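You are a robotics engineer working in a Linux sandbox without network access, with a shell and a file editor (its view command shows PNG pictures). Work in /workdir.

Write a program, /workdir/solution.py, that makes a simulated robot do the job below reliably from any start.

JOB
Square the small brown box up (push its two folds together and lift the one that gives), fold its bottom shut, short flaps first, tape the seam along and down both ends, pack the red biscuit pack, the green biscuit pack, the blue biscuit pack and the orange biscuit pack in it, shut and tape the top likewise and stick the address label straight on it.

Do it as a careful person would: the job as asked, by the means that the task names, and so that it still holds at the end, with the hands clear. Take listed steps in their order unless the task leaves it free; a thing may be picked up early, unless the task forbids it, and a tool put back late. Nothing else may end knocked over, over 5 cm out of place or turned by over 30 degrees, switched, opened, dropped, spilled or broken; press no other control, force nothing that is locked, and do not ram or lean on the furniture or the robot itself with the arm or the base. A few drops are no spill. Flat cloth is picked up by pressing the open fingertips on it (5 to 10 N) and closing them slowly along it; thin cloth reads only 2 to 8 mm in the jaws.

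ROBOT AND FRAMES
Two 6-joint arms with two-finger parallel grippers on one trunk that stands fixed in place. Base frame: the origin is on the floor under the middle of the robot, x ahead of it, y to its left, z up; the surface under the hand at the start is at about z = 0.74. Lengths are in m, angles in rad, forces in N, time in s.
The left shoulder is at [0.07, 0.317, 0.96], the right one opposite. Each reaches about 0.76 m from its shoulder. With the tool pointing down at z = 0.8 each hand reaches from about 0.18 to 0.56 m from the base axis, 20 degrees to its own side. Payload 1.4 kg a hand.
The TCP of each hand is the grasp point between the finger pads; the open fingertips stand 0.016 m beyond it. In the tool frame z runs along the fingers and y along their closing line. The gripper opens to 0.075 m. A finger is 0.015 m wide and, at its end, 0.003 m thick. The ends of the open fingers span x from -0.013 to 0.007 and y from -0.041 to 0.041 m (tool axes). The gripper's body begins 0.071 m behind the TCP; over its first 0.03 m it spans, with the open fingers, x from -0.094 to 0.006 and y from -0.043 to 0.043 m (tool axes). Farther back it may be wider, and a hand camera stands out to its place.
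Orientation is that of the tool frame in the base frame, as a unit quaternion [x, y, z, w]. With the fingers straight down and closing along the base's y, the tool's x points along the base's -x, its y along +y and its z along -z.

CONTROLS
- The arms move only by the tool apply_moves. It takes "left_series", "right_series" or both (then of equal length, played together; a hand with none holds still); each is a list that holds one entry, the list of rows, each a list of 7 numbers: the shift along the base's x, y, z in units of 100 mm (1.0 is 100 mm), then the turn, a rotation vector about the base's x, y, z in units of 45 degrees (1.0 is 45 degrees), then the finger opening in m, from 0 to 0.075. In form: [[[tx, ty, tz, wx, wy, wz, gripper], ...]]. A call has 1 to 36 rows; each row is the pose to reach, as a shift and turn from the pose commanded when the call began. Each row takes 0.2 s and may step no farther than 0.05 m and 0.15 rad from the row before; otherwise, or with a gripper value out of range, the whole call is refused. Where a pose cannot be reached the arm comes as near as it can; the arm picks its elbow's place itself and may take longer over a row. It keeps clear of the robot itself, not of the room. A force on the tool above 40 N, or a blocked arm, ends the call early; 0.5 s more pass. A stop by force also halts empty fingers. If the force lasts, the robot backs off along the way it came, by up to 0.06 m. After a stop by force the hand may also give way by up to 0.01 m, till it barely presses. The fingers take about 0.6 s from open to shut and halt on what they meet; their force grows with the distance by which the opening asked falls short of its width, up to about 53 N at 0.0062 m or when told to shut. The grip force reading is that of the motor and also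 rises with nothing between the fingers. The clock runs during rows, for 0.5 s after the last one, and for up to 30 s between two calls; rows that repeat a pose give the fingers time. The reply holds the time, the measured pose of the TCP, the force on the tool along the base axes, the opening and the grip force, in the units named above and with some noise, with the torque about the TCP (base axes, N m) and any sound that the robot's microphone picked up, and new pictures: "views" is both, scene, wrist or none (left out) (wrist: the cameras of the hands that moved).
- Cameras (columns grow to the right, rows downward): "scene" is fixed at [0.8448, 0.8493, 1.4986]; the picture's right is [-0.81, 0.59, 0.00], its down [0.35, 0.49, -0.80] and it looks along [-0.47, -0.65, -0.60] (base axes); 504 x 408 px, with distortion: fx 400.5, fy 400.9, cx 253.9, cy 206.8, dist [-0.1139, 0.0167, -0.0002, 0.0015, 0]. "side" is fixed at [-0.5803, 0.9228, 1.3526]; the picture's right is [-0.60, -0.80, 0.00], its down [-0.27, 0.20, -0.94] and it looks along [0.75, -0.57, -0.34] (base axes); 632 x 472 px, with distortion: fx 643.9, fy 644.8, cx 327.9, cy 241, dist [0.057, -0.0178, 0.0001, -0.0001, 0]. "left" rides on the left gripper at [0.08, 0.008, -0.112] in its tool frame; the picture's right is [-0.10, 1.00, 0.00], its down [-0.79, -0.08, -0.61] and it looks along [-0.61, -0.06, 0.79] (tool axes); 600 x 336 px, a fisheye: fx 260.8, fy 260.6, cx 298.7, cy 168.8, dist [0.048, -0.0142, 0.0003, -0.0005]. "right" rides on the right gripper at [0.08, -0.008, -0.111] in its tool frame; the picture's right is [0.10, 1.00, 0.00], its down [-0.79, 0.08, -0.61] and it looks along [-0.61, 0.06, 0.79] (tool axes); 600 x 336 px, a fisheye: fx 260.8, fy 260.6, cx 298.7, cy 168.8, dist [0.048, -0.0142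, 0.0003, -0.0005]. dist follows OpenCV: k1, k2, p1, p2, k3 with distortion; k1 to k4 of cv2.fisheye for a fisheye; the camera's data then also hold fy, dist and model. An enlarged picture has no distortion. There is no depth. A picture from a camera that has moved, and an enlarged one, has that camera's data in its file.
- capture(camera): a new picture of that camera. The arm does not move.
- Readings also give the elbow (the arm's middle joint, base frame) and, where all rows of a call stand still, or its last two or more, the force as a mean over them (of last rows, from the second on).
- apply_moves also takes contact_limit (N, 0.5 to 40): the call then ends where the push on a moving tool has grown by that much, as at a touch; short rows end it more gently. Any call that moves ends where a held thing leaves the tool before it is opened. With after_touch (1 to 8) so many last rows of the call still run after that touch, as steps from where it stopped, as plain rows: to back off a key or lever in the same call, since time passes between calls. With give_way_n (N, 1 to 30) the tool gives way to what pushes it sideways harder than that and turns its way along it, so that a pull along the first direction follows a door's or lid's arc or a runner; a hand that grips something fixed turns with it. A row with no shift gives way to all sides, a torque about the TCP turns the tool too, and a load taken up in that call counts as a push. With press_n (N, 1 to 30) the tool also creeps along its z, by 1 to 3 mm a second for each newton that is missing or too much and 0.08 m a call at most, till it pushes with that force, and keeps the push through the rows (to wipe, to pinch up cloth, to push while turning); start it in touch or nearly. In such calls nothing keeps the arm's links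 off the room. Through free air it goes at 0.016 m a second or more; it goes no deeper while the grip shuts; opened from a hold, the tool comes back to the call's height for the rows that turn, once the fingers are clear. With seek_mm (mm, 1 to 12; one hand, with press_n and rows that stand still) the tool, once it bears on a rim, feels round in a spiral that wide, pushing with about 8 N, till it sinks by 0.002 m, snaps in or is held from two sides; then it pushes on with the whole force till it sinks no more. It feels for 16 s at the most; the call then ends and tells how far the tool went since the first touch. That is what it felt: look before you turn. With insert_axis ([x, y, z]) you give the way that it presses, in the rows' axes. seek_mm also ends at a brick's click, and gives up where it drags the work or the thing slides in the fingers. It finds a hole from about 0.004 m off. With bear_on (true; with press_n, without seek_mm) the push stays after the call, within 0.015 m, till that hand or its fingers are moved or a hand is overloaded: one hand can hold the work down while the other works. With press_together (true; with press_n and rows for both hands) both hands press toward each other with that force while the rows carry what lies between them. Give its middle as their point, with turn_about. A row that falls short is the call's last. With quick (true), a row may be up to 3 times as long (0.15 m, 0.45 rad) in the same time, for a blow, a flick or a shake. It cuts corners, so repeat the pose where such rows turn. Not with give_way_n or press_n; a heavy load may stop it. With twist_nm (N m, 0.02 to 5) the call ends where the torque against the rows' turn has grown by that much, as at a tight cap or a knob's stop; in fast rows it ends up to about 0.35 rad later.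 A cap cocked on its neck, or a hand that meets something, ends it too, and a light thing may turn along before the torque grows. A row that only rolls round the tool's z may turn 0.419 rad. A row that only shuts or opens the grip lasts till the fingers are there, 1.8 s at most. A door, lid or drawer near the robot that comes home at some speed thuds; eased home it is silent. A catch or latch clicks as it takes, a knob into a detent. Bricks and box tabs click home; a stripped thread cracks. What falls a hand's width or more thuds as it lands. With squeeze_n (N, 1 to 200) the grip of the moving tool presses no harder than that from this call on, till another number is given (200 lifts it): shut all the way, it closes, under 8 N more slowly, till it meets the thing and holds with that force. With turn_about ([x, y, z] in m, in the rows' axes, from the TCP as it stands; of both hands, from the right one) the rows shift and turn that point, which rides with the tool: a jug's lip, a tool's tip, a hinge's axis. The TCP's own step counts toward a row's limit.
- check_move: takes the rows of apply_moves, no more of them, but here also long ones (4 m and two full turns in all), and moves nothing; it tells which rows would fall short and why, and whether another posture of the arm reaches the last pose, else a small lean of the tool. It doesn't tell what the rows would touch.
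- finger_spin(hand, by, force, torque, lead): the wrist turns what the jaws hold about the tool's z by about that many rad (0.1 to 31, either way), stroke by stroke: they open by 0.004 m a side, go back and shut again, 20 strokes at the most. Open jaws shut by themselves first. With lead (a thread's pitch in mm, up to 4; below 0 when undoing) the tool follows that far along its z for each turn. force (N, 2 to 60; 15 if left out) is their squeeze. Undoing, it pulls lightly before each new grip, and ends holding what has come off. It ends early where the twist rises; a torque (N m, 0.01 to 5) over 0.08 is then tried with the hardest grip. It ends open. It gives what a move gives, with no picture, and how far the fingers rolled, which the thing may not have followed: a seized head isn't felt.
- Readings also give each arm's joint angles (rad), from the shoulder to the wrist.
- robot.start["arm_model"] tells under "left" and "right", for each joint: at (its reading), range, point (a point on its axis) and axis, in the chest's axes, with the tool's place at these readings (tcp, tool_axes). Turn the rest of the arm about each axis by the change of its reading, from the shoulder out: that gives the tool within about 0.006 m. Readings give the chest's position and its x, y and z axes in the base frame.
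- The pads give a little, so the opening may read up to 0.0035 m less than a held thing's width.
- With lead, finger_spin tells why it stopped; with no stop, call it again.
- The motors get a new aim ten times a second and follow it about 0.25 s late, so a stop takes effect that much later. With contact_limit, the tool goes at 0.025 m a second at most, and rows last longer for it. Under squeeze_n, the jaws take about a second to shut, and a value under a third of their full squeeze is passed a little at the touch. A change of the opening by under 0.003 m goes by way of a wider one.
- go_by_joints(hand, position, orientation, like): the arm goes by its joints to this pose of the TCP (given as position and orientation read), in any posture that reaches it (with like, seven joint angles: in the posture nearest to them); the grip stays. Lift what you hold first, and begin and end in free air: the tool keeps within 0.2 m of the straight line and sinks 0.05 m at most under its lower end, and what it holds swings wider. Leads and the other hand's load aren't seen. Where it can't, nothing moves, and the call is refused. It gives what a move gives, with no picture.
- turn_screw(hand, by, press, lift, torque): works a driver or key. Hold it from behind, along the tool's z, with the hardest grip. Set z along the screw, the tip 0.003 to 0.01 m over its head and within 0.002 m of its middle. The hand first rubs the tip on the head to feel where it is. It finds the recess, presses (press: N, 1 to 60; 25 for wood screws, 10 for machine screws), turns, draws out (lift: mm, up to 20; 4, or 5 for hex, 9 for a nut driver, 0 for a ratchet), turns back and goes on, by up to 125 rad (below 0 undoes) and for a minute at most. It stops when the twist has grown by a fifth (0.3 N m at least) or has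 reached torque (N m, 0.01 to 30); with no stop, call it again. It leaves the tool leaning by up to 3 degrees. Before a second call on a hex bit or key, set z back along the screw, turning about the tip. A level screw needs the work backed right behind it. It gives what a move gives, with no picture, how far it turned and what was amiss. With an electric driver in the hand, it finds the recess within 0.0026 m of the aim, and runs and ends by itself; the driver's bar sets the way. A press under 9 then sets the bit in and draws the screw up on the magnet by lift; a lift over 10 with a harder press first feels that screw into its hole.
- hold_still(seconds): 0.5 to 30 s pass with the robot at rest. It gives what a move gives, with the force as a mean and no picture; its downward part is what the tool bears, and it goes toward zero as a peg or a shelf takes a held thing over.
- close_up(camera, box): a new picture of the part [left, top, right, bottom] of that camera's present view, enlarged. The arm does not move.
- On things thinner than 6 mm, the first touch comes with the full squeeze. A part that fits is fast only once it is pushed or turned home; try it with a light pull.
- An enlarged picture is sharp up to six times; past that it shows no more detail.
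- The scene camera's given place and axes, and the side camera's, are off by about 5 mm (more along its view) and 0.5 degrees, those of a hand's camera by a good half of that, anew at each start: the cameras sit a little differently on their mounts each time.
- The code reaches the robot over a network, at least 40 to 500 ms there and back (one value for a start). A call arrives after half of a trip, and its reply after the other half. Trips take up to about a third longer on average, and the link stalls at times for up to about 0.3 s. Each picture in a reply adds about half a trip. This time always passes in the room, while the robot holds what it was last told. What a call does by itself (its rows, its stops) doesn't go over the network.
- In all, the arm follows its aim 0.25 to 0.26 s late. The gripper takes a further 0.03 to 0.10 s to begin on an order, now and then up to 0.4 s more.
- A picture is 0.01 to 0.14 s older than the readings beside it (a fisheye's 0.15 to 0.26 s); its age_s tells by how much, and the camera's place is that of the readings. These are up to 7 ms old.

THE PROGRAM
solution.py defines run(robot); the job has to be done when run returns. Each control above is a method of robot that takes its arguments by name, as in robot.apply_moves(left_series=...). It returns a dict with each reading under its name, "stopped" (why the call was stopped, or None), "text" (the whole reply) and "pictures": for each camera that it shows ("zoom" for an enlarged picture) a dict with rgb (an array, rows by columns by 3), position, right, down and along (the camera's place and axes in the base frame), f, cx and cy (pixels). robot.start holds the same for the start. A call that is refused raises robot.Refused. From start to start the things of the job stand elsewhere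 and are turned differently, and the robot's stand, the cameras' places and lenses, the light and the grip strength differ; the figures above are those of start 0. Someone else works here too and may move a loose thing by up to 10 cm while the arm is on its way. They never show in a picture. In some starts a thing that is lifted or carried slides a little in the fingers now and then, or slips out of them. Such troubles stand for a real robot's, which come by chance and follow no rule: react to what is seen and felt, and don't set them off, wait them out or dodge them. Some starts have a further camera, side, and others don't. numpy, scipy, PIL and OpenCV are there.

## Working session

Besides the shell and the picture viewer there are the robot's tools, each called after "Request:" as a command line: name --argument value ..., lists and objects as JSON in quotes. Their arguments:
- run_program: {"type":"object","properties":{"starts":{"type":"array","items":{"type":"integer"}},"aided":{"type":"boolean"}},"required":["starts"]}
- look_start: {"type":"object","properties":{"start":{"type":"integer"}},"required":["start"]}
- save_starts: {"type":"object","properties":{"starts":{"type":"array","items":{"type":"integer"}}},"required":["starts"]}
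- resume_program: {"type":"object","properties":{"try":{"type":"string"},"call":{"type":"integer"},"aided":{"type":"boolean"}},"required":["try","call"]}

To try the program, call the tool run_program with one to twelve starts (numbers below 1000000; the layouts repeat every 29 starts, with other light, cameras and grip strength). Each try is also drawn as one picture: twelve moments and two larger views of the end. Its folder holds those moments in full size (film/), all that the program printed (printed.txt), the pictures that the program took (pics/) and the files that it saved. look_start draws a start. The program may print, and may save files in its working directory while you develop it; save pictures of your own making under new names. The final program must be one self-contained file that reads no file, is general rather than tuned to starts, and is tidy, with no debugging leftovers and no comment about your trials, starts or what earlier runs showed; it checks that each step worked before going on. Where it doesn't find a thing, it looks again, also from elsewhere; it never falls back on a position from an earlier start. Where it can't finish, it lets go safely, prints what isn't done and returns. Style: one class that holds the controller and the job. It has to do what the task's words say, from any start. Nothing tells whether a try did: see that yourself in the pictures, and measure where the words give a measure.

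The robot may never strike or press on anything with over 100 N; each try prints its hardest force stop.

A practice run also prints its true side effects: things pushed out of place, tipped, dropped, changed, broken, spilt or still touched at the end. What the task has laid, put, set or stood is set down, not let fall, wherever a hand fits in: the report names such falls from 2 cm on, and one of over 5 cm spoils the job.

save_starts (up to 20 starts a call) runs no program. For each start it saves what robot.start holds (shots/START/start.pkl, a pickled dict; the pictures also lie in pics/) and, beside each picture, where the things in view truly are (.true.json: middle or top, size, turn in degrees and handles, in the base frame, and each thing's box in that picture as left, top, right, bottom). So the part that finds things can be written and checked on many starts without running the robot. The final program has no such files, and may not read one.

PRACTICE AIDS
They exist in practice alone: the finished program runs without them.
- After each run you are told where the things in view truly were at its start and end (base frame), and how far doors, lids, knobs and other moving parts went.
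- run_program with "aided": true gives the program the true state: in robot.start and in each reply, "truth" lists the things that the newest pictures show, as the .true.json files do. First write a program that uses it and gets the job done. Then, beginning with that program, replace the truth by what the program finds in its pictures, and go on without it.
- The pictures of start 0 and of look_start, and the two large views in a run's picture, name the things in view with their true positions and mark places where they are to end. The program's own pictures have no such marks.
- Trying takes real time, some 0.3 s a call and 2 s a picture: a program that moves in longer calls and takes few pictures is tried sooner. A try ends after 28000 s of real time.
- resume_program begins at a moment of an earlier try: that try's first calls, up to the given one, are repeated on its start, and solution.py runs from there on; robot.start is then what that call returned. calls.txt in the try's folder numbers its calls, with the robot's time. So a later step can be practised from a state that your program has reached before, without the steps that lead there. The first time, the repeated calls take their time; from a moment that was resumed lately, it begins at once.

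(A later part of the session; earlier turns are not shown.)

```bash
cd /workdir && cat dev.py mock.py
```

```text
"""development wrapper: log, truth, saved pictures, checkpoints"""
import sys,os,pickle,builtins,json,time,traceback,copy
sys.path.insert(0,'/workdir')
import numpy as np,cv2
from packer import *
np.set_printoptions(precision=3,suppress=True,linewidth=200)
N='small brown box'
def log(*a):
    with open('log.txt','a') as f:builtins.print(*a,file=f)
def pack_shot(sh):
    d={k:v for k,v in sh.items() if k not in('rgb','work')};d['png']=cv2.imencode('.png',sh['rgb'])[1];return d
def unpack_shot(d):
    d=dict(d);d['rgb']=cv2.imdecode(d.pop('png'),1);return d
def records(f):
    with open(f,'rb') as f:
        while True:
            try:yield pickle.load(f)
            except EOFError:return
def kabsch(A,B):
    a,b=A.mean(0),B.mean(0);U,S,V=np.linalg.svd((B-b).T@(A-a));R=U@np.diag([1,1,np.linalg.det(U@V)])@V
    return R,b-R@a
def r0(v,k=1):return '['+' '.join(f'{x*k:.0f}' for x in v)+']'
def r1(v,k=1):return '['+' '.join(f'{x*k:.1f}' for x in v)+']'
def true_box(T):
    th=[(180-v['now'] if 'back' in n else v['now']) for n,v in T.items() if n.endswith(' wall')]
    th=th[0] if th else 90
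    e=np.array([cos(th),sin(th),0]);n=np.array([sin(th),-cos(th),0])
    W={'front':-.075*e-.00175*EY,'back':.075*e+.00175*EY,'right':.11*EX+.00175*n,'left':-.11*EX-.00175*n};A=[];B=[]
    for w,c in W.items():
        k=N if w=='front' else f'{N} {w} wall'
        if k in T:A.append(c);B.append(T[k]['centre'])
        for f,sg in(('bottom',1),('top',-1)):
            k=f'{N} {w} {f} flap'
            if k in T:A.append(c+sg*UP*(.048 if w in('front','back') else .0445));B.append(T[k]['pivot'])
    if len(A)<3:return None
    R,c=kabsch(np.array(A),np.array(B))
    return c,R,th,' '.join(f"{n[16].upper()}{n.split()[4][0]}={v['now']:.0f}" for n,v in sorted(T.items()) if n.endswith('flap'))
TRUE={'gun':'red tape gun','feeder':'address label','label':'address label',**{c:c+' biscuit pack' for c in Packer.PACKS}}
class Dev(Packer):
    n=0;verbose=True;spy=();R0=None;side=False
    def __init__(s,robot,resume=None):
        if resume:
            d=[d for d in records(f'/workdir/runs/{resume[0]}/ckpt.pkl') if d['n']==resume[1]][-1]
            s.shapes=dict(s.SHAPES);s.heard=[];s.retaken=[];s.contents={};s.__dict__.update(d);s.robot=robot;s.reply=robot.start;s.fresh={}
        else:
            s.T={t['name']:t for t in robot.start.get('truth') or []};s.fresh={};super().__init__(robot)
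    def checkpoint(s):
        with open('ckpt.pkl','ab') as f:pickle.dump(dict({k:v for k,v in s.__dict__.items() if k not in('robot','fresh')},n=s.n),f)
    def call(s,control,**k):
        r=super().call(control,**k);s.n+=1
        if control not in('capture','close_up'):s.fresh={}
        if r.get('truth'):s.fresh.update({t['name']:t for t in r['truth']});s.T.update(s.fresh)
        extra=[l for l in r['text'].split('\n') if l and not l.startswith(('time','left_','right_','chest','left joints','right joints','stops so far'))]
        if extra and control not in('capture','close_up'):log(f'  [{s.n}] TEXT',str(extra)[:230])
        return r
    def picture(s,*a,**k):
        sh=super().picture(*a,**k);sh['n']=s.n
        with open('shots.pkl','ab') as f:pickle.dump((pack_shot(sh),s.fresh),f)
        return sh
    def versus(s,name):
        k=s.known[name];t=s.fresh.get(TRUE.get(name,name))
        if name=='box':
            b=true_box(s.fresh);me=f'at {r0(k[:3],1e3)} ypr {r0(k[3:6])} rack {k[6]:.0f} up {r0(k[7:11])}'
            if not b:return me
            return f'{me} | err {r0(k[:3]-b[0],1e3)} yaw {wrap(k[3]-heading(b[1][:,0])-90,180):.1f} th {b[2]:.0f} {b[3]}'
        me=f'at {r0(k[:3],1e3)} ypr {r0(k[3:6])}'
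        if not t:return me
        p,R=s.placed(name)
        if name=='gun':
            H=np.array(t['handles'][0]);return f'{me} | err {r1(p-H,1e3)} c {r1((t["centre"]-p)@R,1e3)}'
        return f'{me} | err {r1(p-t["centre"],1e3)} yaw {wrap(heading(R[:,0])-t["yaw"]-90*(name!="pack board"),180):.1f} tilt {t.get("tilt")}'
    def find(s,shots,name,*a,**k):
        before=(dict(s.known),s.doubt.copy(),dict(s.things));t=time.process_time();s.best=0
        r=super().find(shots,name,*a,**k)
        with open('finds.pkl','ab') as f:pickle.dump(dict(n=s.n,name=name,shots=[x['n'] for x in shots],a=a,before=before,known=s.known,slots=s.slots,things=dict(s.things),r=r),f)
        log(f'  [{s.n}] find {name} {"".join(x["name"][0] for x in shots)} {r:.2f}'+('' if r else f' (best {s.best:.2f})')+f' {time.process_time()-t:.0f}s',s.versus(name))
        return r
    def fit(s,shots,names,least=0):
        r=super().fit(shots,names,least);s.best=max(getattr(s,'best',0),r)
        if len(names)>1:log(f'  [{s.n}] fit {shots[0]["name"]} {r:.2f}')
        return r
    def move(s,left=None,right=None,**k):
        try:super().move(left,right,**k)
        finally:
            f=next(f for f in reversed(traceback.extract_stack()[:-1]) if f.name not in('move','go','both','swing','<lambda>'))
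            o=[]
            for a,w in zip(s.arms,(left,right)):
                if w is not None:
                    p,R=s.pose(a);m=s.inverse(a,*a.aim[:2])[1]
                    o.append(f'{a.name[0].upper()} {r0(p,1e3)} e{r0(p-a.aim[0],1e3)} {norm(turn_of(R@a.aim[1].T)):.0f}° w{s.width(a)*1e3:.0f} F{r0(s.reply[a.name+"_contact_force"])}'+(f' m{m:.2f}' if m<.03 else ''))
            if f.name in s.spy:
                s.picture('scene',s.known['box'][:3],.25)
                if 'side' in s.fixed and s.side:s.picture('side',s.known['box'][:3],.25)
                b=true_box(s.fresh)
                if b:o.append(f'| {r0(b[0],1e3)} th {b[2]:.0f} R {r0(turn_of(b[1]@s.R0.T)) if s.R0 is not None else ""}');s.R0=b[1] if s.R0 is None else s.R0
            with open('moves.txt','a') as g:builtins.print(f'[{s.n}] {f.name}:{f.lineno}',*o,file=g)
        if s.drops:
            key=(s.stage,f.name);s.seen=dict(s.seen);s.seen[key]=s.seen.get(key,0)+any(a.load is not None and w is not None for a,w in zip(s.arms,(left,right)))
            if key+(s.seen[key],) in s.drops:
                s.drops=[d for d in s.drops if d!=key+(s.seen[key],)];a=s.left if s.left.load else s.right
                s.call('apply_moves',**{a.name+'_series':[[[0]*6+[.075]]*5+[[0]*7]*5]});raise RuntimeError('injected drop')
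    drops=();seen={};fakes={}
    def come_to(s,name,*a):
        if (s.stage,name) in s.fakes:
            s.fakes=dict(s.fakes);d=s.fakes.pop((s.stage,name));s.known=dict(s.known);v=s.known[name].copy();v[[0,1,3]]+=d;s.known[name]=v;log('  fake',name,d)
        super().come_to(name,*a)
    def seam_covered(s):
        r=super().seam_covered();log('  seam',r,'taped',s.taped,''.join(x[0] for x in s.heard));return r
    stage=0;troubles=0;limit=5
    def report(s,e):
        tb=[f'{f.name}:{f.lineno}' for f in traceback.extract_tb(e.__traceback__)][1:]
        log(f'RETRY [{s.n}]',str(e)[:70],' '.join(tb[:4]));s.troubles+=1;s.checkpoint()
        if s.troubles>s.limit:raise Exception('too much trouble')
    def dev_run(s,until=99,first=None):
        tasks=s.tasks()
        try:
            if first:first()
            while s.stage<min(len(tasks),until):
                s.checkpoint();log(f'== {s.stage} {tasks[s.stage][0]} call {s.n} t={s.reply["time"]:.0f}')
                s.attempt(*tasks[s.stage][1:]);s.stage+=1
            s.checkpoint();log(f'== end call {s.n} t={s.reply["time"]:.0f}')
        except Exception as e:
            log('FAILED',repr(e),[f'{f.name}:{f.lineno}' for f in traceback.extract_tb(e.__traceback__)][1:]);print('FAILED',repr(e))
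            s.checkpoint()
            for c in s.fixed:s.picture(c,s.known['box'][:3] if 'box' in s.known else None,.3)
    leave=()
    def fetch_gun(s):
        s.checkpoint();log(f'  -- fetch_gun call {s.n}')
        if s.stage in s.leave:s.leave=();log('  injected stand_back');s.stand_back()
        super().fetch_gun()
    def tape_seam(s):s.checkpoint();log(f'  -- tape_seam call {s.n}');super().tape_seam()
    def roll(s,along,height,steep,force=(0,0),*a,**k):
        r=super().roll(along,height,steep,force,*a,**k)
        with open('roll.txt','a') as g:builtins.print(f'[{s.n}] want {along*1e3:.0f} {height*1e3:.0f} s{steep} F{force} got {r0(r,1e3)} miss {r0(s.miss,1e3)}',[l for l in s.reply['text'].split('\n') if 'heard' in l] or '',file=g)
        if s.stuck and s.stuck[0]==s.stage and force==s.stuck[1] and along>s.stuck[2]:s.stuck=None;raise RuntimeError('injected stuck')
        return r
    def layout(s):
        import glob
        for f in glob.glob('/workdir/runs/069*/ckpt.pkl')+glob.glob('/workdir/runs/071*/ckpt.pkl'):
            T=next(records(f))['T']
            if N in T and N in s.T and norm(np.array(T[N]['centre'])-s.T[N]['centre'])<.004:return int(f.split('start')[1].split('/')[0])%29
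    stuck=None;corner=False
    def fold_shorts(s):
        if s.corner:
            s.corner=False;m,F=s.placed('gun');hub=m+F@[.131,.028,.025];sh=np.array([s.known['feeder'][0]-.058-m[0],0,0]);log('  injected corner',sh)
            at=lambda k,up,f=0:(*s.easy(s.right,*by_tip(aim(heading(hub-[.06,-.3,0]),20),hub+k*sh+up*UP)),0,f*(.7*unit(sh)-UP))
            s.swing(s.right,*at(0,.09)[:3]);s.go(s.right,at(0,.02),at(0,0),at(0,-.003,8),at(1,-.003,8),at(1,0),at(1,.09),step=.01);s.swing(s.right,*s.watch(s.right))
        super().fold_shorts()
    def stage_on_end(s,name):
        L=s.left;s.take_frame();s.see(name,('scene','left'));m,F=s.placed(name)
        for turn,tilt in product((0,180),(40,-40)):
            L.grasp=by_tip(aim(-90,tilt),np.array([0,0.0007*tilt,0.003]));Fr=F@rz(turn)
            if not s.suits(name,*s.carrying(L,m,Fr),gap=-.002):continue
            for dy,sg in product((0,30,-30,60,-60),(90,-90)):
                G=Fr@rz(dy)@rx(sg);pl=m+.031*UP;p,A=s.carrying(L,pl,G)
                if A[2,2]<-.5 and s.suits(name,p,A,gap=-.002):
                    s.things[name]=s.things[name]@rz(turn)
                    p,A=s.carrying(L,m,Fr);s.swing(L,*s.easy(L,p+.06*UP,A),.072,arch=.3);s.see(name,('left',))
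                    s.close_on(L,name,.033,.06,25);s.grasped(L,name,.9)
                    s.go(L,s.carrying(L,m+.07*UP,Fr),s.carrying(L,pl+.04*UP,G),s.carrying(L,pl,G),step=.012);s.let_go(L,.072)
                    s.go(L,s.easy(L,L.aim[0]+.12*UP,L.aim[1]));s.stand_back();return True
    def end_test(s):
        for name in('red','green','blue','orange'):
            if s.stage_on_end(name):break
        else:return log('cannot stage')
        log('== staged',name);s.seek_pack(name);log('  on end',s.on_end(name))
        for i in range(3):
            ok=s.grab_pack(name,1);log('  by end',ok)
            s.bring_near(name,1)
            if ok:break
        s.stand_back()
    def label_test(s):
        log('== label');s.take_label();s.picture('scene',s.pose(s.right)[0],.15);log('  label',s.fresh.get('address label'),r0(s.pose(s.right)[0],1e3))
    def extra(s,*tests):
        for t in tests:
            try:t()
            except Exception as e:
                log('FAILED',repr(e),[f'{f.name}:{f.lineno}' for f in traceback.extract_tb(e.__traceback__)][1:]);s.checkpoint()
                with suppress(Exception):s.recover(s.arms)
    shoves={}
    def attempt(s,*a,**k):
        if s.stage in s.shoves and not k:
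            dy,yaw,forget=s.shoves[s.stage];s.shoves={};log('  injected shove',dy,yaw)
            try:
                old=s.known['box'].copy();spot=s.spot;s.spot=spot+[0,dy,0];s.take_frame();s.lower=90 if old[2]<.82 else 0;upper=old[7:11]
                s.stand_back();s.pinch_far(upper[0]);s.tow(.41,yaw,upper,[3]*4)
                s.go(s.left,*[s.at_far(upper[0],.045)]*3,s.at_far(upper[0],.045,radius=.07,y=.145),step=.01);s.stand_back()
                if forget:s.known=dict(s.known,box=old)
            except RuntimeError as e:log('  shove failed',e);s.recover(s.arms)
            s.spot=spot
        super().attempt(*a,**k)
        if s.stage in(5,13,15,17) and not k:
            s.take_frame()
            for c in s.fixed:s.picture(c,s.rim,.14)
            log('  pictures',s.n)
    def tow_back(s):
        r=super().tow_back()
        if r:log('  towed back',s.n)
        return r
"""dry run: perfect tracking, stubbed vision, clearance checks. usage: mock.py start..."""
import sys,os,shutil
from ds import *
os.makedirs('/tmp/mock',exist_ok=True);os.chdir('/tmp/mock')
class Rob(FakeRobot):
    class Refused(Exception):pass
def sdf(P,solid):
    m,A,size=solid;_,Nn,D=Packer.prism(size);return ((P[:,:3]-m)@A@Nn.T-D).max(1)-P[:,3]
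class Mock(Packer):
    def __init__(s,n):
        s.T=full_truth(n);s.t=0;s.warn={};s.held=None;s.q={};s.calls=0;s.pics=0
        s.K=truth_known(s.T);super().__init__(Rob(n))
    def joints(s,a):return s.q.get(a.name,super().joints(a))
    def width(s,a):
        f=[f.name for f in traceback.extract_stack()]
        return .05 if 'pack' in f else .022 if any('gun' in x or x=='tape_seam' for x in f) else .0004 if 'take_label' in f else .003
    def call(s,control,**k):
        s.calls+=1;s.t+=.7
        for a in s.arms:
            ser=k.get(a.name+'_series')
            if ser:n=len(ser[0]);assert 1<=n<=36
        if control=='apply_moves':s.t+=.2*n
        s.reply=dict(s.reply,stopped=None,text='rip');s.heard.append('rip');return s.reply
    def sync(s,a,p,R):
        q0=s.joints(a);super().sync(a,p,R);q=s.inverse(a,p,R)[0]
        for x in np.linspace(q0,q,8):s.q[a.name]=x;s.check(a,.075)
    def command(s,a,p,R,g,F):
        E=s.easy(a,p,R,.02);ln=norm(turn_of(E[1]@R.T));s.q[a.name],m=s.inverse(a,*E)
        if ln>3:s.note(a,'lean',-ln/1000)
        e=norm(s.forward(a,s.q[a.name],s.known)[0]-p)
        if m<0.01:s.note(a,'margin j%d'%(np.argmin(np.minimum(s.q[a.name]-s.LOW,s.HIGH-s.q[a.name]))+1),m)
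        if e>.003:s.note(a,'reach',-e)
        s.check(a,g);return super().command(a,p,R,g,F)
    def note(s,a,what,v):
        st=[f for f in traceback.extract_stack() if f.filename.endswith('packer.py') and f.name not in('move','go','both','swing','<lambda>','<listcomp>','sync')]
        key=(s.stage,f'{st[-1].name}:{st[-1].lineno}',a.name[0],what);s.warn[key]=min(v,s.warn.get(key,9))
    def check(s,a,g):
        B=s.body(a,s.joints(a),g);o=s.arms[a.side>0];O=s.body(o,s.joints(o),o.aim[2])
        d=(norm(B[:,None,:3]-O[None,:,:3])-B[:,None,3]-O[None,:,3]).min()
        if d<.012:s.note(a,'arms',d)
        d=(B[:,1]-B[:,3]).min()-(s.K['tape board'][1]-.25)
        if d<.03:s.note(a,'wall',d)
        d=(B[:,2]-B[:,3])[B[:,0]>.24].min(initial=9)-.74
        if d<-.012:s.note(a,'table',d)
        d=np.maximum(np.maximum(.61+.4*(B[:,2]-.74)-B[:,0],abs(B[:,1]-.1)-.27)-B[:,3],B[:,2]-B[:,3]-1.005).min()
        if d<0:s.note(a,'leaflet',d)
        H=B[:-30];d=(np.maximum(H[:,0]-.13,H[:,2]-.89)-H[:,3]).min()
        if d<0:s.note(a,'slab',d)
        tips=norm(B[:,:3]-s.pose(a)[0])<.06
        for n in s.things:
            if 'board' in n or n=='label':continue
            if n==s.held and a.load:
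                P=s.outline([(s.carried(a)[0]+s.carried(a)[1]@np.array(p[0]),s.carried(a)[1],p[1]) for p in s.SHAPES[n]])[0];P=np.c_[P,0*P[:,0]]
                for m in s.things:
                    if m!=n and m!='label':
                        d=min(sdf(P,x).min() for x in s.solids(m,s.known))
                        if d<(.004 if 'board' not in m else -.004):s.note(a,f'held {n}/{m}',d)
                d=(norm(P[:,None,:3]-O[None,:,:3])-O[None,:,3]).min()
                if d<.01:s.note(a,f'held {n}/arm',d)
                if P[:,1].min()<s.K['tape board'][1]-.23:s.note(a,f'held {n}/wall',P[:,1].min()-s.K['tape board'][1]+.25)
                continue
            if n==s.held or n=='box' and (s.name in s.BOXBUSY or 'fold_longs' in [f.name for f in traceback.extract_stack()]):continue
            d=min(sdf(B[~tips] if n=='box' or n in s.name or n in s.PACKS and s.name=='pack' or n=='feeder' and s.name=='label' else B,x).min() for x in s.solids(n,s.known))
            if d<.004:s.note(a,n,d)
    BOXBUSY='slide square stand_up fold_shorts fold_longs turn_box lay_down set_upright'
    def grasped(s,a,n,*k):s.held=n;super().grasped(a,n,*k)
    def let_go(s,a,o):
        m,f=s.carried(a);s.expect(s.held,m,0,f);s.held=None;super().let_go(a,o)
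    def shots(s,c,*a,**k):s.t+=1+.5*len(c);s.pics+=len(c);return []
    def fit(s,*a):return .9
    def find(s,shots,name,*a):
        if s.stage==0:
            k=s.K[name].copy()
            if name=='box':k[4]=0
            s.known[name]=k
        return .9
    def seam_covered(s):return True
    def attempt(s,st,*a,**k):st()
    def opened(s,*a):return True
seen={}
for n in map(int,sys.argv[1:]):
    m=Mock(n)
    try:
        for m.stage,(_,st,*_) in enumerate(m.tasks()):m.name=getattr(st,'func',st).__name__;st()
    except Exception:traceback.print_exc(-3)
    for k,v in m.warn.items():seen.setdefault(k,[]).append(f'{n}:{v*(57 if "margin" in k[3] else 1000):.0f}')
for k in sorted(seen,key=lambda k:k[0]):
    if not(k[3]=='gun' and k[1][:6] in('grab_g','let_go','close_') or 8<=k[0]<=11 and 'box' in k[3] or k[1][:4]=='roll' and k[3].startswith('held gun/b')):
        v=sorted(seen[k],key=lambda x:float(x.split(':')[1]));print(*k,f'x{len(v)}',' '.join(v[:4]))
```

```bash
cd /workdir; cat src/30_fit.py | sed -n 1,130p
```

```text
    # ------------------------------------------------------------------ fitting shapes to pictures

    def edges(self, shot, blur=0):
        """Edge strength in eight directions; blurred, it is taken relative to its surroundings."""
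        work = shot.setdefault("work", {})
        if not work:
            image = cv2.GaussianBlur(np.log(shot["rgb"].astype(np.float32) + 20), (0, 0), 0.9)
            gx, gy = (cv2.Sobel(image, cv2.CV_32F, *order) / 8 for order in ((1, 0), (0, 1)))
            maps = np.array([norm(gx * float(cos(a)) + gy * float(sin(a))) for a in np.arange(8) * 22.5])
            level = 0.012 + 2 * np.median(maps[:, ::4, ::4])
            maps = np.maximum(maps - 0.6 * np.roll(maps, 4, 0), 0)
            work["clear"] = self.clear(shot)
            work[0] = maps / (maps + level) * work["clear"]
        if blur not in work:
            def smooth(image, sigma):
                return cv2.GaussianBlur(image, (0, 0), sigma)

            share = smooth(work["clear"], 2 * blur + 3) + 1e-3
            work[blur] = np.array([smooth(m - work["clear"] * smooth(m, 2 * blur + 3) / share, blur) for m in work[0]])
        return work[blur]

    def clear(self, shot):
        """1 where neither an arm nor the picture's rim is in the way."""
        height, width = shot["rgb"].shape[:2]
        mask = np.pad(np.ones((height - 4, width - 4), np.float32), 2)
        if shot.get("model") == "fisheye":
            rows, columns = np.ogrid[:height, :width]
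            mask *= np.hypot(columns - shot["cx"], rows - shot["cy"]) < 290
        eye, axes = camera = self.camera(shot)
        for arm in self.arms:
            own = arm.name == shot["name"]
            balls = self.body(arm, shot["joints"][arm.name], shot["widths"][arm.name])
            balls = balls[(balls[:, :3] - eye) @ axes[:, 2] > 0.055]
            radii = shot["f"] * (balls[:, 3] + (0.002 if own else 0.005)) / norm(balls[:, :3] - eye)
            for middle, radius in zip(self.project(shot, camera, balls[:, :3]), radii):
                cv2.circle(mask, tuple(np.clip(middle, -5000, 5000).astype(int).tolist()), int(radius + 2), 0, -1)
        return mask

    def pixels(self, shot, chosen, known):
        """Where the chosen edge points of each thing fall in the picture."""
        points = [self.outline(self.solids(name, known))[:, seen] for name, seen in chosen.items()]
        return self.project(shot, self.camera(shot, known), np.concatenate(points, 1))

    def linear(self, shot, names, keys):
        """Visible edge points: pixel, normal, direction, and the pixel's change with each unknown."""
        eye = self.camera(shot)[0]
        chosen = {name: self.in_sight(name, eye) for name in names}
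        here, ahead = self.pixels(shot, chosen, self.known)
        owner = np.repeat(names, [seen.sum() for seen in chosen.values()])
        slopes = []
        for key in keys:
            for step in np.eye(len(self.known[key])) * 1e-5:
                slope, known = np.zeros_like(here), {**self.known, key: self.known[key] + step}
                if key in chosen:
                    slope[owner == key] = self.pixels(shot, {key: chosen[key]}, known)[0] - here[owner == key]
                elif key.startswith(shot["name"]):
                    slope = self.pixels(shot, chosen, known)[0] - here
                slopes.append(slope / 1e-5)
        normal = unit(ahead - here)[:, ::-1] * [1, -1]
        keep = ((here > -30) & (here < np.array(shot["rgb"].shape[1::-1]) + 30)).all(1)
        return SimpleNamespace(shot=shot, pixel=here[keep], normal=normal[keep],
                               direction=np.round(heading(normal[keep].T) / 22.5).astype(int) % 8,
                               slope=np.stack(slopes, -1)[keep])

    def score(self, shot, blur, direction, pixel):
        maps = self.edges(shot, blur)
        x, y = (np.clip(pixel[..., i] + 0.5, 0, maps.shape[2 - i] - 1).astype(int) for i in (0, 1))
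        return maps[direction, y, x].sum(-1)

    def search(self, views, root):
        """Draw guesses from the doubt, and narrow down on those whose edges match best."""
        slopes = np.concatenate([np.einsum("ni,nik->nk", view.normal, view.slope) for view in views]) @ root
        sizes, modes = np.linalg.svd(slopes / np.sqrt(len(slopes)), full_matrices=False)[1:]
        modes = modes[:max(1, (sizes > 0.4).sum())]
        moves = [(view.slope[::2] @ root @ modes.T).reshape(-1, len(modes)).T.astype(np.float32) for view in views]
        results = []
        for _ in range(3):
            mean, doubt = np.zeros(len(modes)), np.eye(len(modes))
            for blur in [b for b in (6, 6, 4, 4, 4, 2.5, 2.5, 2.5) if b < norm(sizes)] + [1.5] * 3 + [0.8] * 3:
                guesses = self.random.multivariate_normal(mean, doubt, 500).astype(np.float32)
                scores = sum(self.score(view.shot, blur, view.direction[::2],
                                        view.pixel[::2] + (guesses @ move).reshape(500, -1, 2))
                             for view, move in zip(views, moves)) - 0.3 / blur * (guesses ** 2).sum(1)
                best = guesses[np.argsort(-scores)[:30]]
                mean, doubt = best.mean(0), 1.1 * np.cov(best.T).reshape(doubt.shape) + 0.15 * doubt
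            results.append((scores.max(), mean @ modes))
        return max(results, key=lambda result: result[0])[1]

    def misses(self, view, shift, reach):
        """How far along its normal each point is from the nearest edge, and how strong that is."""
        steps = np.arange(-reach, reach + 0.1, 0.25)
        at = (view.pixel + shift)[:, None] + steps[:, None] * view.normal[:, None]
        profile = map_coordinates(self.edges(view.shot), [view.direction[:, None] + 0 * steps, at[..., 1], at[..., 0]],
                                  order=1)
        profile = cv2.GaussianBlur(profile, (9, 1), 2, borderType=cv2.BORDER_REPLICATE)
        inner = profile[:, 1:-1]
        peaks = np.where((inner >= profile[:, :-2]) & (inner > profile[:, 2:]), inner, 0)
        best = np.argmax(peaks * np.exp(-0.5 * (steps[1:-1] / (0.6 * reach)) ** 2), 1)
        return steps[1:-1][best], peaks[np.arange(len(best)), best]

    def fit(self, shots, names, least=0.0):
        """Update what is known by the things' edges in the pictures. Gives the share of edges found."""
        keys = list(names) + [key for key in self.known if key.startswith(tuple(shot["name"] for shot in shots))]
        slots = np.concatenate([self.slots[key] for key in keys])
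        root = np.linalg.cholesky(self.doubt[np.ix_(slots, slots)] + 1e-12 * np.eye(len(slots)))
        spread = np.linalg.solve(root, self.doubt[slots]).T
        before, z = self.known, np.zeros(len(slots))
        for reaches in ((), (4, 4, 3), (3, 2.5, 2.5)):
            views = [view for view in (self.linear(shot, names, keys) for shot in shots) if len(view.pixel) > 2]
            if sum(len(view.pixel) for view in views) < 10:
                self.known = before
                return 0.0
            step = np.zeros(len(z)) if reaches else self.search(views, root)
            slopes = np.concatenate([np.einsum("ni,nik->nk", view.normal, view.slope) for view in views]) @ root
            for reach in reaches:
                miss, strength = np.concatenate([self.misses(view, view.slope @ root @ step, reach) for view in views], 1)
                weight = np.clip(2 * strength - 0.3, 0, 1) / (1 + (2.5 * miss / reach) ** 2) / self.NOISE ** 2
                sure = np.eye(len(z)) + slopes.T @ (weight[:, None] * slopes)
                step += np.linalg.solve(sure, slopes.T @ (weight * miss) - z - step)
            z += step
            self.known = {key: value + spread[self.slots[key]] @ z for key, value in before.items()}
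        clear = np.concatenate([map_coordinates(view.shot["work"]["clear"], view.pixel.T[::-1], order=0)
                                for view in views])
        share = ((strength > 0.25) & (np.abs(miss) < 1.6)).sum() / (clear.sum() + 8)
        if share < least:
            self.known = before
        else:
            self.doubt = self.doubt - spread @ (np.eye(len(z)) - np.linalg.inv(sure)) @ spread.T
        return share
```

```bash
cd /workdir && cat src/25_shapes.py; ls runs | tail -30; grep -n "square" runs/075_start74/moves.txt | head -12;  grep -n "square" runs/075_start70/moves.txt | head -12
```

```text
    # ------------------------------------------------------------------ shapes

    def expect(self, name, middle, yaw=0.0, stance=np.eye(3), spread=ON_TABLE, more=(), more_spread=()):
        """Say where a thing should be. Its unknowns: middle, yaw, two tilts, then those of its shape."""
        self.things[name] = stance
        self.assume(name, [*middle, yaw, 0, 0, *more], [*spread, *more_spread])

    def placed(self, name, known=None):
        """The middle and the axes of a thing."""
        values = (known or self.known)[name]
        return values[:3], rz(values[3]) @ ry(values[4]) @ rx(values[5]) @ self.things[name]

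    def solids(self, name, known):
        """A thing as prisms (middle, axes, size). A size is a diameter, two sides or corners, then a height."""
        middle, axes = self.placed(name, known)
        if name == "box":
            parts = self.panels(*known[name][6:])
        else:
            parts = [(np.array(part[0]), np.eye(3), part[1]) for part in self.shapes[name]]
        return [(middle + axes @ place, axes @ turn, size) for place, turn, size in parts]

    def panels(self, rack, *flaps):
        """Walls and flaps (far, left, near, right; upper ones first). The seam runs along y."""
        panels = []
        across = rz(rack) @ EX
        for i, (place, along) in enumerate([(0.075 * across, EY), (0.11 * EY, -across),
                                            (-0.075 * across, -EY), (-0.11 * EY, across)]):
            axes = np.column_stack([np.cross(along, UP), along, UP])
            place = place + self.CARD / 2 * axes[:, 0]
            length, height = (0.15, 0.0445) if i % 2 else (0.22, 0.048)
            panels.append((place, axes, (self.CARD, length, 2 * height)))
            for end, angle in ((1, flaps[i]), (-1, flaps[i + 4])):
                turned = axes @ ry(-end * angle)
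                panels.append((place + end * (height * UP + self.FLAP / 2 * turned[:, 2]), turned,
                               (self.CARD, length - self.SLOT, self.FLAP)))
        return panels

    @staticmethod
    @lru_cache(None)
    def prism(size):
        """A solid's edge points with points a little farther along, and its faces' normals and distances."""
        *plan, height = size
        if len(plan) == 1:
            angles = np.linspace(0, 360, int(plan[0] * 500), endpoint=False)
            plan = np.c_[cos(angles), sin(angles)] * plan / 2
        elif len(plan) == 2:
            plan = np.array([(-1, -1), (1, -1), (1, 1), (-1, 1)]) * plan / 2
        corners, half = np.pad(plan, ((0, 0), (0, 1))), height / 2 * UP
        sides = np.roll(corners, -1, 0) - corners
        lines = [(corner + end, side) for corner, side in zip(corners, sides) for end in (-half, half)]
        lines += [(corner - half, 2 * half) for corner in corners if len(corners) < 8]
        points = [[start + (i + 0.5 + ahead) / count * line for ahead in (0, 0.01)]
                  for start, line in lines for count in [round(norm(line) / 0.008)] for i in range(count)]
        normals = unit(np.cross(sides, UP))
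        return (np.array(points).swapaxes(0, 1), np.vstack([normals, UP, -UP]),
                np.r_[(normals * corners).sum(1), height / 2, height / 2])

    def outline(self, solids):
        return np.concatenate([middle + self.prism(size)[0] @ axes.T for middle, axes, size in solids], 1)

    def room(self, balls, but):
        """How far the balls stay from all things but that one."""
        gaps = [((balls[:, :3] - middle) @ axes @ self.prism(size)[1].T - self.prism(size)[2]).max(1) - balls[:, 3]
                for name in self.things if name != but for middle, axes, size in self.solids(name, self.known)]
        return np.min(gaps)

    def in_sight(self, name, eye, alone=False):
        """Which of a thing's edge points no solid hides from the eye."""
        solids = self.solids(name, self.known)
        points = self.outline(solids)[0]
        owner = np.concatenate([np.full(self.prism(solid[2])[0].shape[1], i) for i, solid in enumerate(solids)])
        others = [solid for other in self.things if other != name and name != "label" and not alone
                  for solid in self.solids(other, self.known)]
        seen = np.ones(len(points), bool)
        if name == "box":  # a shut seam shows no edge
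            x, _, z = ((points - self.placed(name)[0]) @ self.placed(name)[1]).T
            seen = (np.abs(x) > 0.012) | (np.where(z > 0, *self.known[name][[7, 11]]) < 86)
        for i, (middle, axes, size) in enumerate(solids + others):
            grow = np.where((owner == i) | (i >= len(solids)), -0.0002, 0.0005)[:, None]
            _, normals, distances = self.prism(size)
            rates = unit(eye - points) @ axes @ normals.T + 1e-9
            meets = (distances + grow - (points - middle) @ axes @ normals.T) / rates
            seen &= np.where(rates < 0, meets, 0).max(1, initial=0) >= np.where(rates > 0, meets, np.inf).min(1)
        return seen

073_start46
073_start47
073_start60
073_start62
073_start64
073_start65
074_start16
074_start29
074_start34
074_start36
074_start37
074_start39
074_start40
074_start42
074_start45
074_start47
074_start60
074_start62
075_start58
075_start59
075_start66
075_start68
075_start69
075_start70
075_start71
075_start72
075_start74
075_start75
075_start76
075_start91
30:[105] square:917 L [356 151 802] e[-1 2 -3] 1° w0 F[1 1 2] R [363 -248 818] e[4 1 -0] 1° w15 F[-7 1 1]
31:[106] square:918 L [354 150 756] e[-3 1 9] 1° w0 F[0 3 11] R [357 -248 762] e[-2 2 10] 1° w14 F[-1 1 10]
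32:[107] square:920 R [357 -233 755] e[-1 -13 3] 2° w14 F[-8 -6 6]
33:[108] square:924 L [355 148 757] e[1 -2 1] 2° w0 F[3 9 10] R [358 -231 756] e[0 1 0] 2° w14 F[-5 -9 7]
34:[109] square:926 R [355 -233 780] e[-2 -1 -1] 1° w14 F[-1 -8 -4]
35:[110] square:928 L [354 147 757] e[-0 -3 1] 2° w0 F[4 15 10] R [355 -232 783] e[-2 1 2] 1° w14 F[2 -11 -2]
36:[115] square:940 L [354 150 756] e[-0 -0 0] 2° w0 F[2 4 7] R [355 -88 899] e[-2 -1 -2] 1° w15 F[1 -5 7]
37:[116] square:944 L [356 151 765] e[1 2 -0] 1° w0 F[-1 6 -5]
38:[117] square:945 L [359 91 763] e[4 2 -2] 1° w0 F[-6 8 2] R [353 -149 898] e[-4 -3 -2] 1° w15 F[6 -3 4]
39:[118] square:947 L [355 257 926] e[0 -1 -1] 0° w0 F[-2 -1 -3]
40:[119] square:950 R [353 -19 818] e[-4 -5 -12] 2° w15 F[0 -1 2]
41:[120] square:952 R [357 -149 894] e[-1 -3 -7] 1° w15 F[-2 0 -4]
19:[64] square:917 L [437 202 805] e[-1 1 0] 1° w0 F[-7 0 0] R [433 -196 818] e[3 2 -0] 1° w15 F[-7 -1 1]
20:[65] square:918 L [438 201 756] e[-1 0 10] 1° w0 F[-2 1 8] R [430 -197 761] e[0 1 9] 1° w15 F[-1 -1 9]
21:[66] square:920 R [435 -176 761] e[4 -8 8] 1° w15 F[-9 -6 7]
22:[67] square:924 L [437 199 756] e[0 -2 1] 1° w0 F[6 10 12] R [437 -168 761] e[2 8 1] 1° w16 F[-8 -8 5]
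23:[68] square:926 R [429 -172 780] e[-6 4 -6] 1° w16 F[4 -6 -3]
24:[69] square:928 L [438 197 757] e[0 -4 1] 2° w0 F[0 16 11] R [427 -170 781] e[-9 6 -4] 2° w16 F[1 -10 -3]
25:[74] square:928 L [439 197 757] e[1 -4 1] 2° w0 F[5 20 10] R [429 -169 784] e[-6 7 -2] 1° w16 F[8 -15 -2]
26:[79] square:940 L [440 202 756] e[2 1 0] 1° w0 F[-0 5 4] R [436 -30 912] e[-4 -6 5] 1° w15 F[-7 -7 7]
27:[80] square:944 L [437 202 761] e[-0 3 -4] 1° w0 F[1 7 -4]
28:[81] square:945 L [440 148 763] e[4 9 -2] 1° w0 F[-8 8 2] R [435 -87 912] e[-4 -3 6] 1° w15 F[6 -3 7]
29:[82] square:947 L [438 310 928] e[-1 1 2] 1° w0 F[-9 -2 -2]
30:[83] square:950 R [444 53 866] e[2 4 30] 5° w14 F[-3 -5 12]
```

```bash
cd /workdir && grep -h "out of reach" runs/07[1-5]*/log.txt | cut -c1-260 | sort | uniq -c | sort -rn | head -30; grep -n "RETRY\|find \(red\|green\|blue\|orange\)" runs/075_start66/log.txt | tail -32 | cut -c1-200
```

```text
      1 RETRY [99] a pose is out of reach stand_up:980 tip:959 both:311 move:83
      1 RETRY [88] a pose is out of reach square:892 slide:886 drag:866 both:311
      1 RETRY [509] a pose is out of reach seal:1367 tape_seam:131 tape_seam:1297 roll:133
      1 RETRY [443] a pose is out of reach seal:1367 tape_seam:131 tape_seam:1297 roll:133
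      1 RETRY [383] the blue pack is out of reach pack:1573 grab_pack:1494 come_to:1849 come_to:701
      1 RETRY [365] a pose is out of reach pack:1590 let_go:758 go:310 move:1826
      1 RETRY [360] a pose is out of reach seal:1367 tape_seam:131 tape_seam:1301 roll:133
      1 RETRY [329] a pose is out of reach pack:1522 grab_pack:1454 close_on:745 go:307
      1 RETRY [267] a pose is out of reach seal:1367 tape_seam:131 tape_seam:1297 roll:133
      1 RETRY [222] a pose is out of reach seal:1367 tape_seam:131 tape_seam:1297 roll:133
      1 RETRY [153] a pose is out of reach stand_up:980 tip:959 both:311 move:83
      1 RETRY [135] a pose is out of reach stand_up:980 tip:959 both:311 move:83
      1 RETRY [117] a pose is out of reach stand_up:980 tip:959 both:311 move:83
      1 RETRY [112] a pose is out of reach square:892 slide:886 drag:866 both:311
      1   [99] TEXT ["left hand out of reach, approached as far as the arm can: row 4 (row 4: the arm would meet the robot's body; short by 0.016 m and 0.07 rad)"]
      1   [88] TEXT ["right hand out of reach, approached as far as the arm can: row 4 (row 4: the arm would meet the robot's body; short by 0.014 m and 0.0 rad)"]
      1   [509] TEXT ['right hand out of reach, approached as far as the arm can: row 15 (row 15: the arm would meet the other arm; short by 0.003 m and 0.0 rad)']
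      1   [443] TEXT ['right hand out of reach, approached as far as the arm can: row 5 (row 5: the arm would meet the other arm; short by 0.005 m and 0.017 rad)', 'the left forearm leant on something, up to 9 N']
      1   [365] TEXT ["left hand out of reach, approached as far as the arm can: row 1 (row 1: the arm can't take that pose from this posture; short by 0.0 m and 0.052 rad)", 'the left forearm leant on something, up to 6 N']
      1   [360] TEXT ['right hand out of reach, approached as far as the arm can: row 1 (row 1: the arm would meet the other arm; short by 0.011 m and 0.035 rad)']
      1   [329] TEXT ["left hand out of reach, approached as far as the arm can: row 1 (row 1: the arm can't take that pose from this posture; short by 0.0 m and 0.052 rad)"]
      1   [267] TEXT ['right hand out of reach, approached as far as the arm can: row 9 (row 9: the arm would meet the other arm; short by 0.008 m and 0.017 rad)', 'the left forearm leant on something, up to 9 N']
      1   [222] TEXT ['right hand out of reach, approached as far as the arm can: row 2 (row 2: the arm would meet the other arm; short by 0.005 m and 0.017 rad)']
      1   [153] TEXT ["left hand out of reach, approached as far as the arm can: row 4 (row 4: the arm would meet the robot's body; short by 0.016 m and 0.07 rad)"]
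      1   [135] TEXT ["left hand out of reach, approached as far as the arm can: row 4 (row 4: the arm would meet the robot's body; short by 0.016 m and 0.07 rad)"]
      1   [117] TEXT ["left hand out of reach, approached as far as the arm can: row 4 (row 4: the arm would meet the robot's body; short by 0.016 m and 0.07 rad)"]
      1   [112] TEXT ["right hand out of reach, approached as far as the arm can: row 3 (row 3: the arm would meet the robot's body; short by 0.005 m and 0.0 rad)"]
81:  [313] find red l 0.79 0s at [397 234 964] ypr [-0 0 -0] | err [-1.2 9.4 -1.4] yaw 0.6 tilt 1
82:  [321] find red sl 0.77 0s at [430 87 766] ypr [-2 0 -0] | err [-0.5 12.6 0.4] yaw 1.3 tilt 0
84:  [324] find green l 0.87 0s at [362 540 768] ypr [31 0 -0] | err [0.8 12.0 1.1] yaw -0.4 tilt 0
85:  [327] find green l 0.85 0s at [361 540 767] ypr [31 0 -0] | err [0.2 12.3 -0.1] yaw 0.2 tilt 0
87:  [337] find green l 0.73 0s at [399 235 966] ypr [1 0 1] | err [-1.1 7.2 -2.1] yaw -0.7 tilt 0
88:  [345] find green sl 0.84 0s at [430 -17 765] ypr [2 1 -1] | err [-0.4 10.6 -0.8] yaw 0.4 tilt 0
90:  [348] find blue l 0.78 0s at [522 471 768] ypr [34 -0 0] | err [2.0 13.0 1.0] yaw -0.2 tilt 0
91:  [351] find blue l 0.78 0s at [523 472 770] ypr [34 0 0] | err [2.8 14.0 2.5] yaw 0.0 tilt 0
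93:  [361] find blue l 0.69 0s at [397 237 965] ypr [-0 -0 -0] | err [-0.3 9.1 -1.5] yaw -0.3 tilt 0
96:RETRY [365] a pose is out of reach pack:1590 let_go:758 go:310 move:1826
98:  [383] find blue sslr 0.00 (best 0.51) 5s at [397 237 764] ypr [0 0 0] | err [24.8 168.1 -2.0] yaw 2.0 tilt 0
99:  [383] find blue sslr 0.58 4s at [368 93 770] ypr [-25 -1 -1] | err [-4.1 24.1 4.4] yaw -22.8 tilt 0
100:  [383] find blue sslr 0.59 4s at [330 117 794] ypr [74 1 -1] | err [-41.5 47.9 28.2] yaw 75.7 tilt 0
101:  [383] find blue sslr 0.00 (best 0.52) 4s at [397 237 789] ypr [0 0 0] | err [24.8 168.1 23.0] yaw 2.0 tilt 0
102:RETRY [383] the blue pack is out of reach pack:1573 grab_pack:1494 come_to:1849 come_to:701
104:  [401] find blue sslr 0.00 (best 0.55) 4s at [330 117 764] ypr [0 0 0] | err [-41.5 47.9 -2.0] yaw 2.0 tilt 0
105:  [401] find blue sslr 0.00 (best 0.45) 3s at [330 117 770] ypr [0 0 0] | err [-41.5 47.9 4.0] yaw 2.0 tilt 0
106:  [401] find blue sslr 0.63 4s at [358 76 790] ypr [90 9 -6] | err [-13.5 7.2 24.0] yaw -88.3 tilt 0
107:  [401] find blue sslr 0.61 3s at [373 52 781] ypr [9 -5 -4] | err [0.9 -17.4 15.0] yaw 10.5 tilt 0
108:  [404] find blue l 0.70 0s at [360 60 791] ypr [88 8 -6] | err [-11.6 -9.2 24.9] yaw -89.5 tilt 0
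109:  [407] find blue l 0.00 (best 0.53) 0s at [360 60 791] ypr [88 8 -6] | err [-11.6 -9.2 24.9] yaw -89.5 tilt 0
110:  [411] find blue lss 0.00 (best 0.51) 1s at [360 60 791] ypr [88 8 -6] | err [-11.6 -9.2 24.9] yaw -89.5 tilt 0
111:  [422] find blue sslr 0.00 (best 0.51) 6s at [360 60 791] ypr [88 8 -6] | err [-11.6 -9.2 24.9] yaw -89.5 tilt 0
112:RETRY [422] cannot find the blue pack:1573 grab_pack:1494 come_to:1849 come_to:703
114:  [440] find blue sslr 0.63 4s at [372 79 765] ypr [-6 -2 -1] | err [0.2 10.1 -1.4] yaw -4.5 tilt 0
115:  [440] find blue sslr 0.56 4s at [364 57 767] ypr [-0 -4 -2] | err [-7.6 -11.5 1.1] yaw 1.8 tilt 0
116:  [440] find blue sslr 0.63 4s at [362 76 792] ypr [89 -3 -3] | err [-9.7 6.6 25.8] yaw -89.3 tilt 0
117:  [440] find blue sslr 0.77 4s at [369 88 788] ypr [-1 -3 2] | err [-3.3 18.6 22.3] yaw 1.4 tilt 0
118:  [443] find blue l 0.66 0s at [374 89 787] ypr [-1 -3 2] | err [1.5 20.0 21.2] yaw 0.8 tilt 0
119:  [446] find blue l 0.00 (best 0.50) 0s at [374 89 787] ypr [-1 -3 2] | err [1.5 20.0 21.2] yaw 0.8 tilt 0
120:  [450] find blue lss 0.57 1s at [375 87 788] ypr [-2 -2 2] | err [3.1 18.1 22.3] yaw -0.2 tilt 0
121:RETRY [454] missed the blue pack:1573 grab_pack:1496 close_on:753
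```

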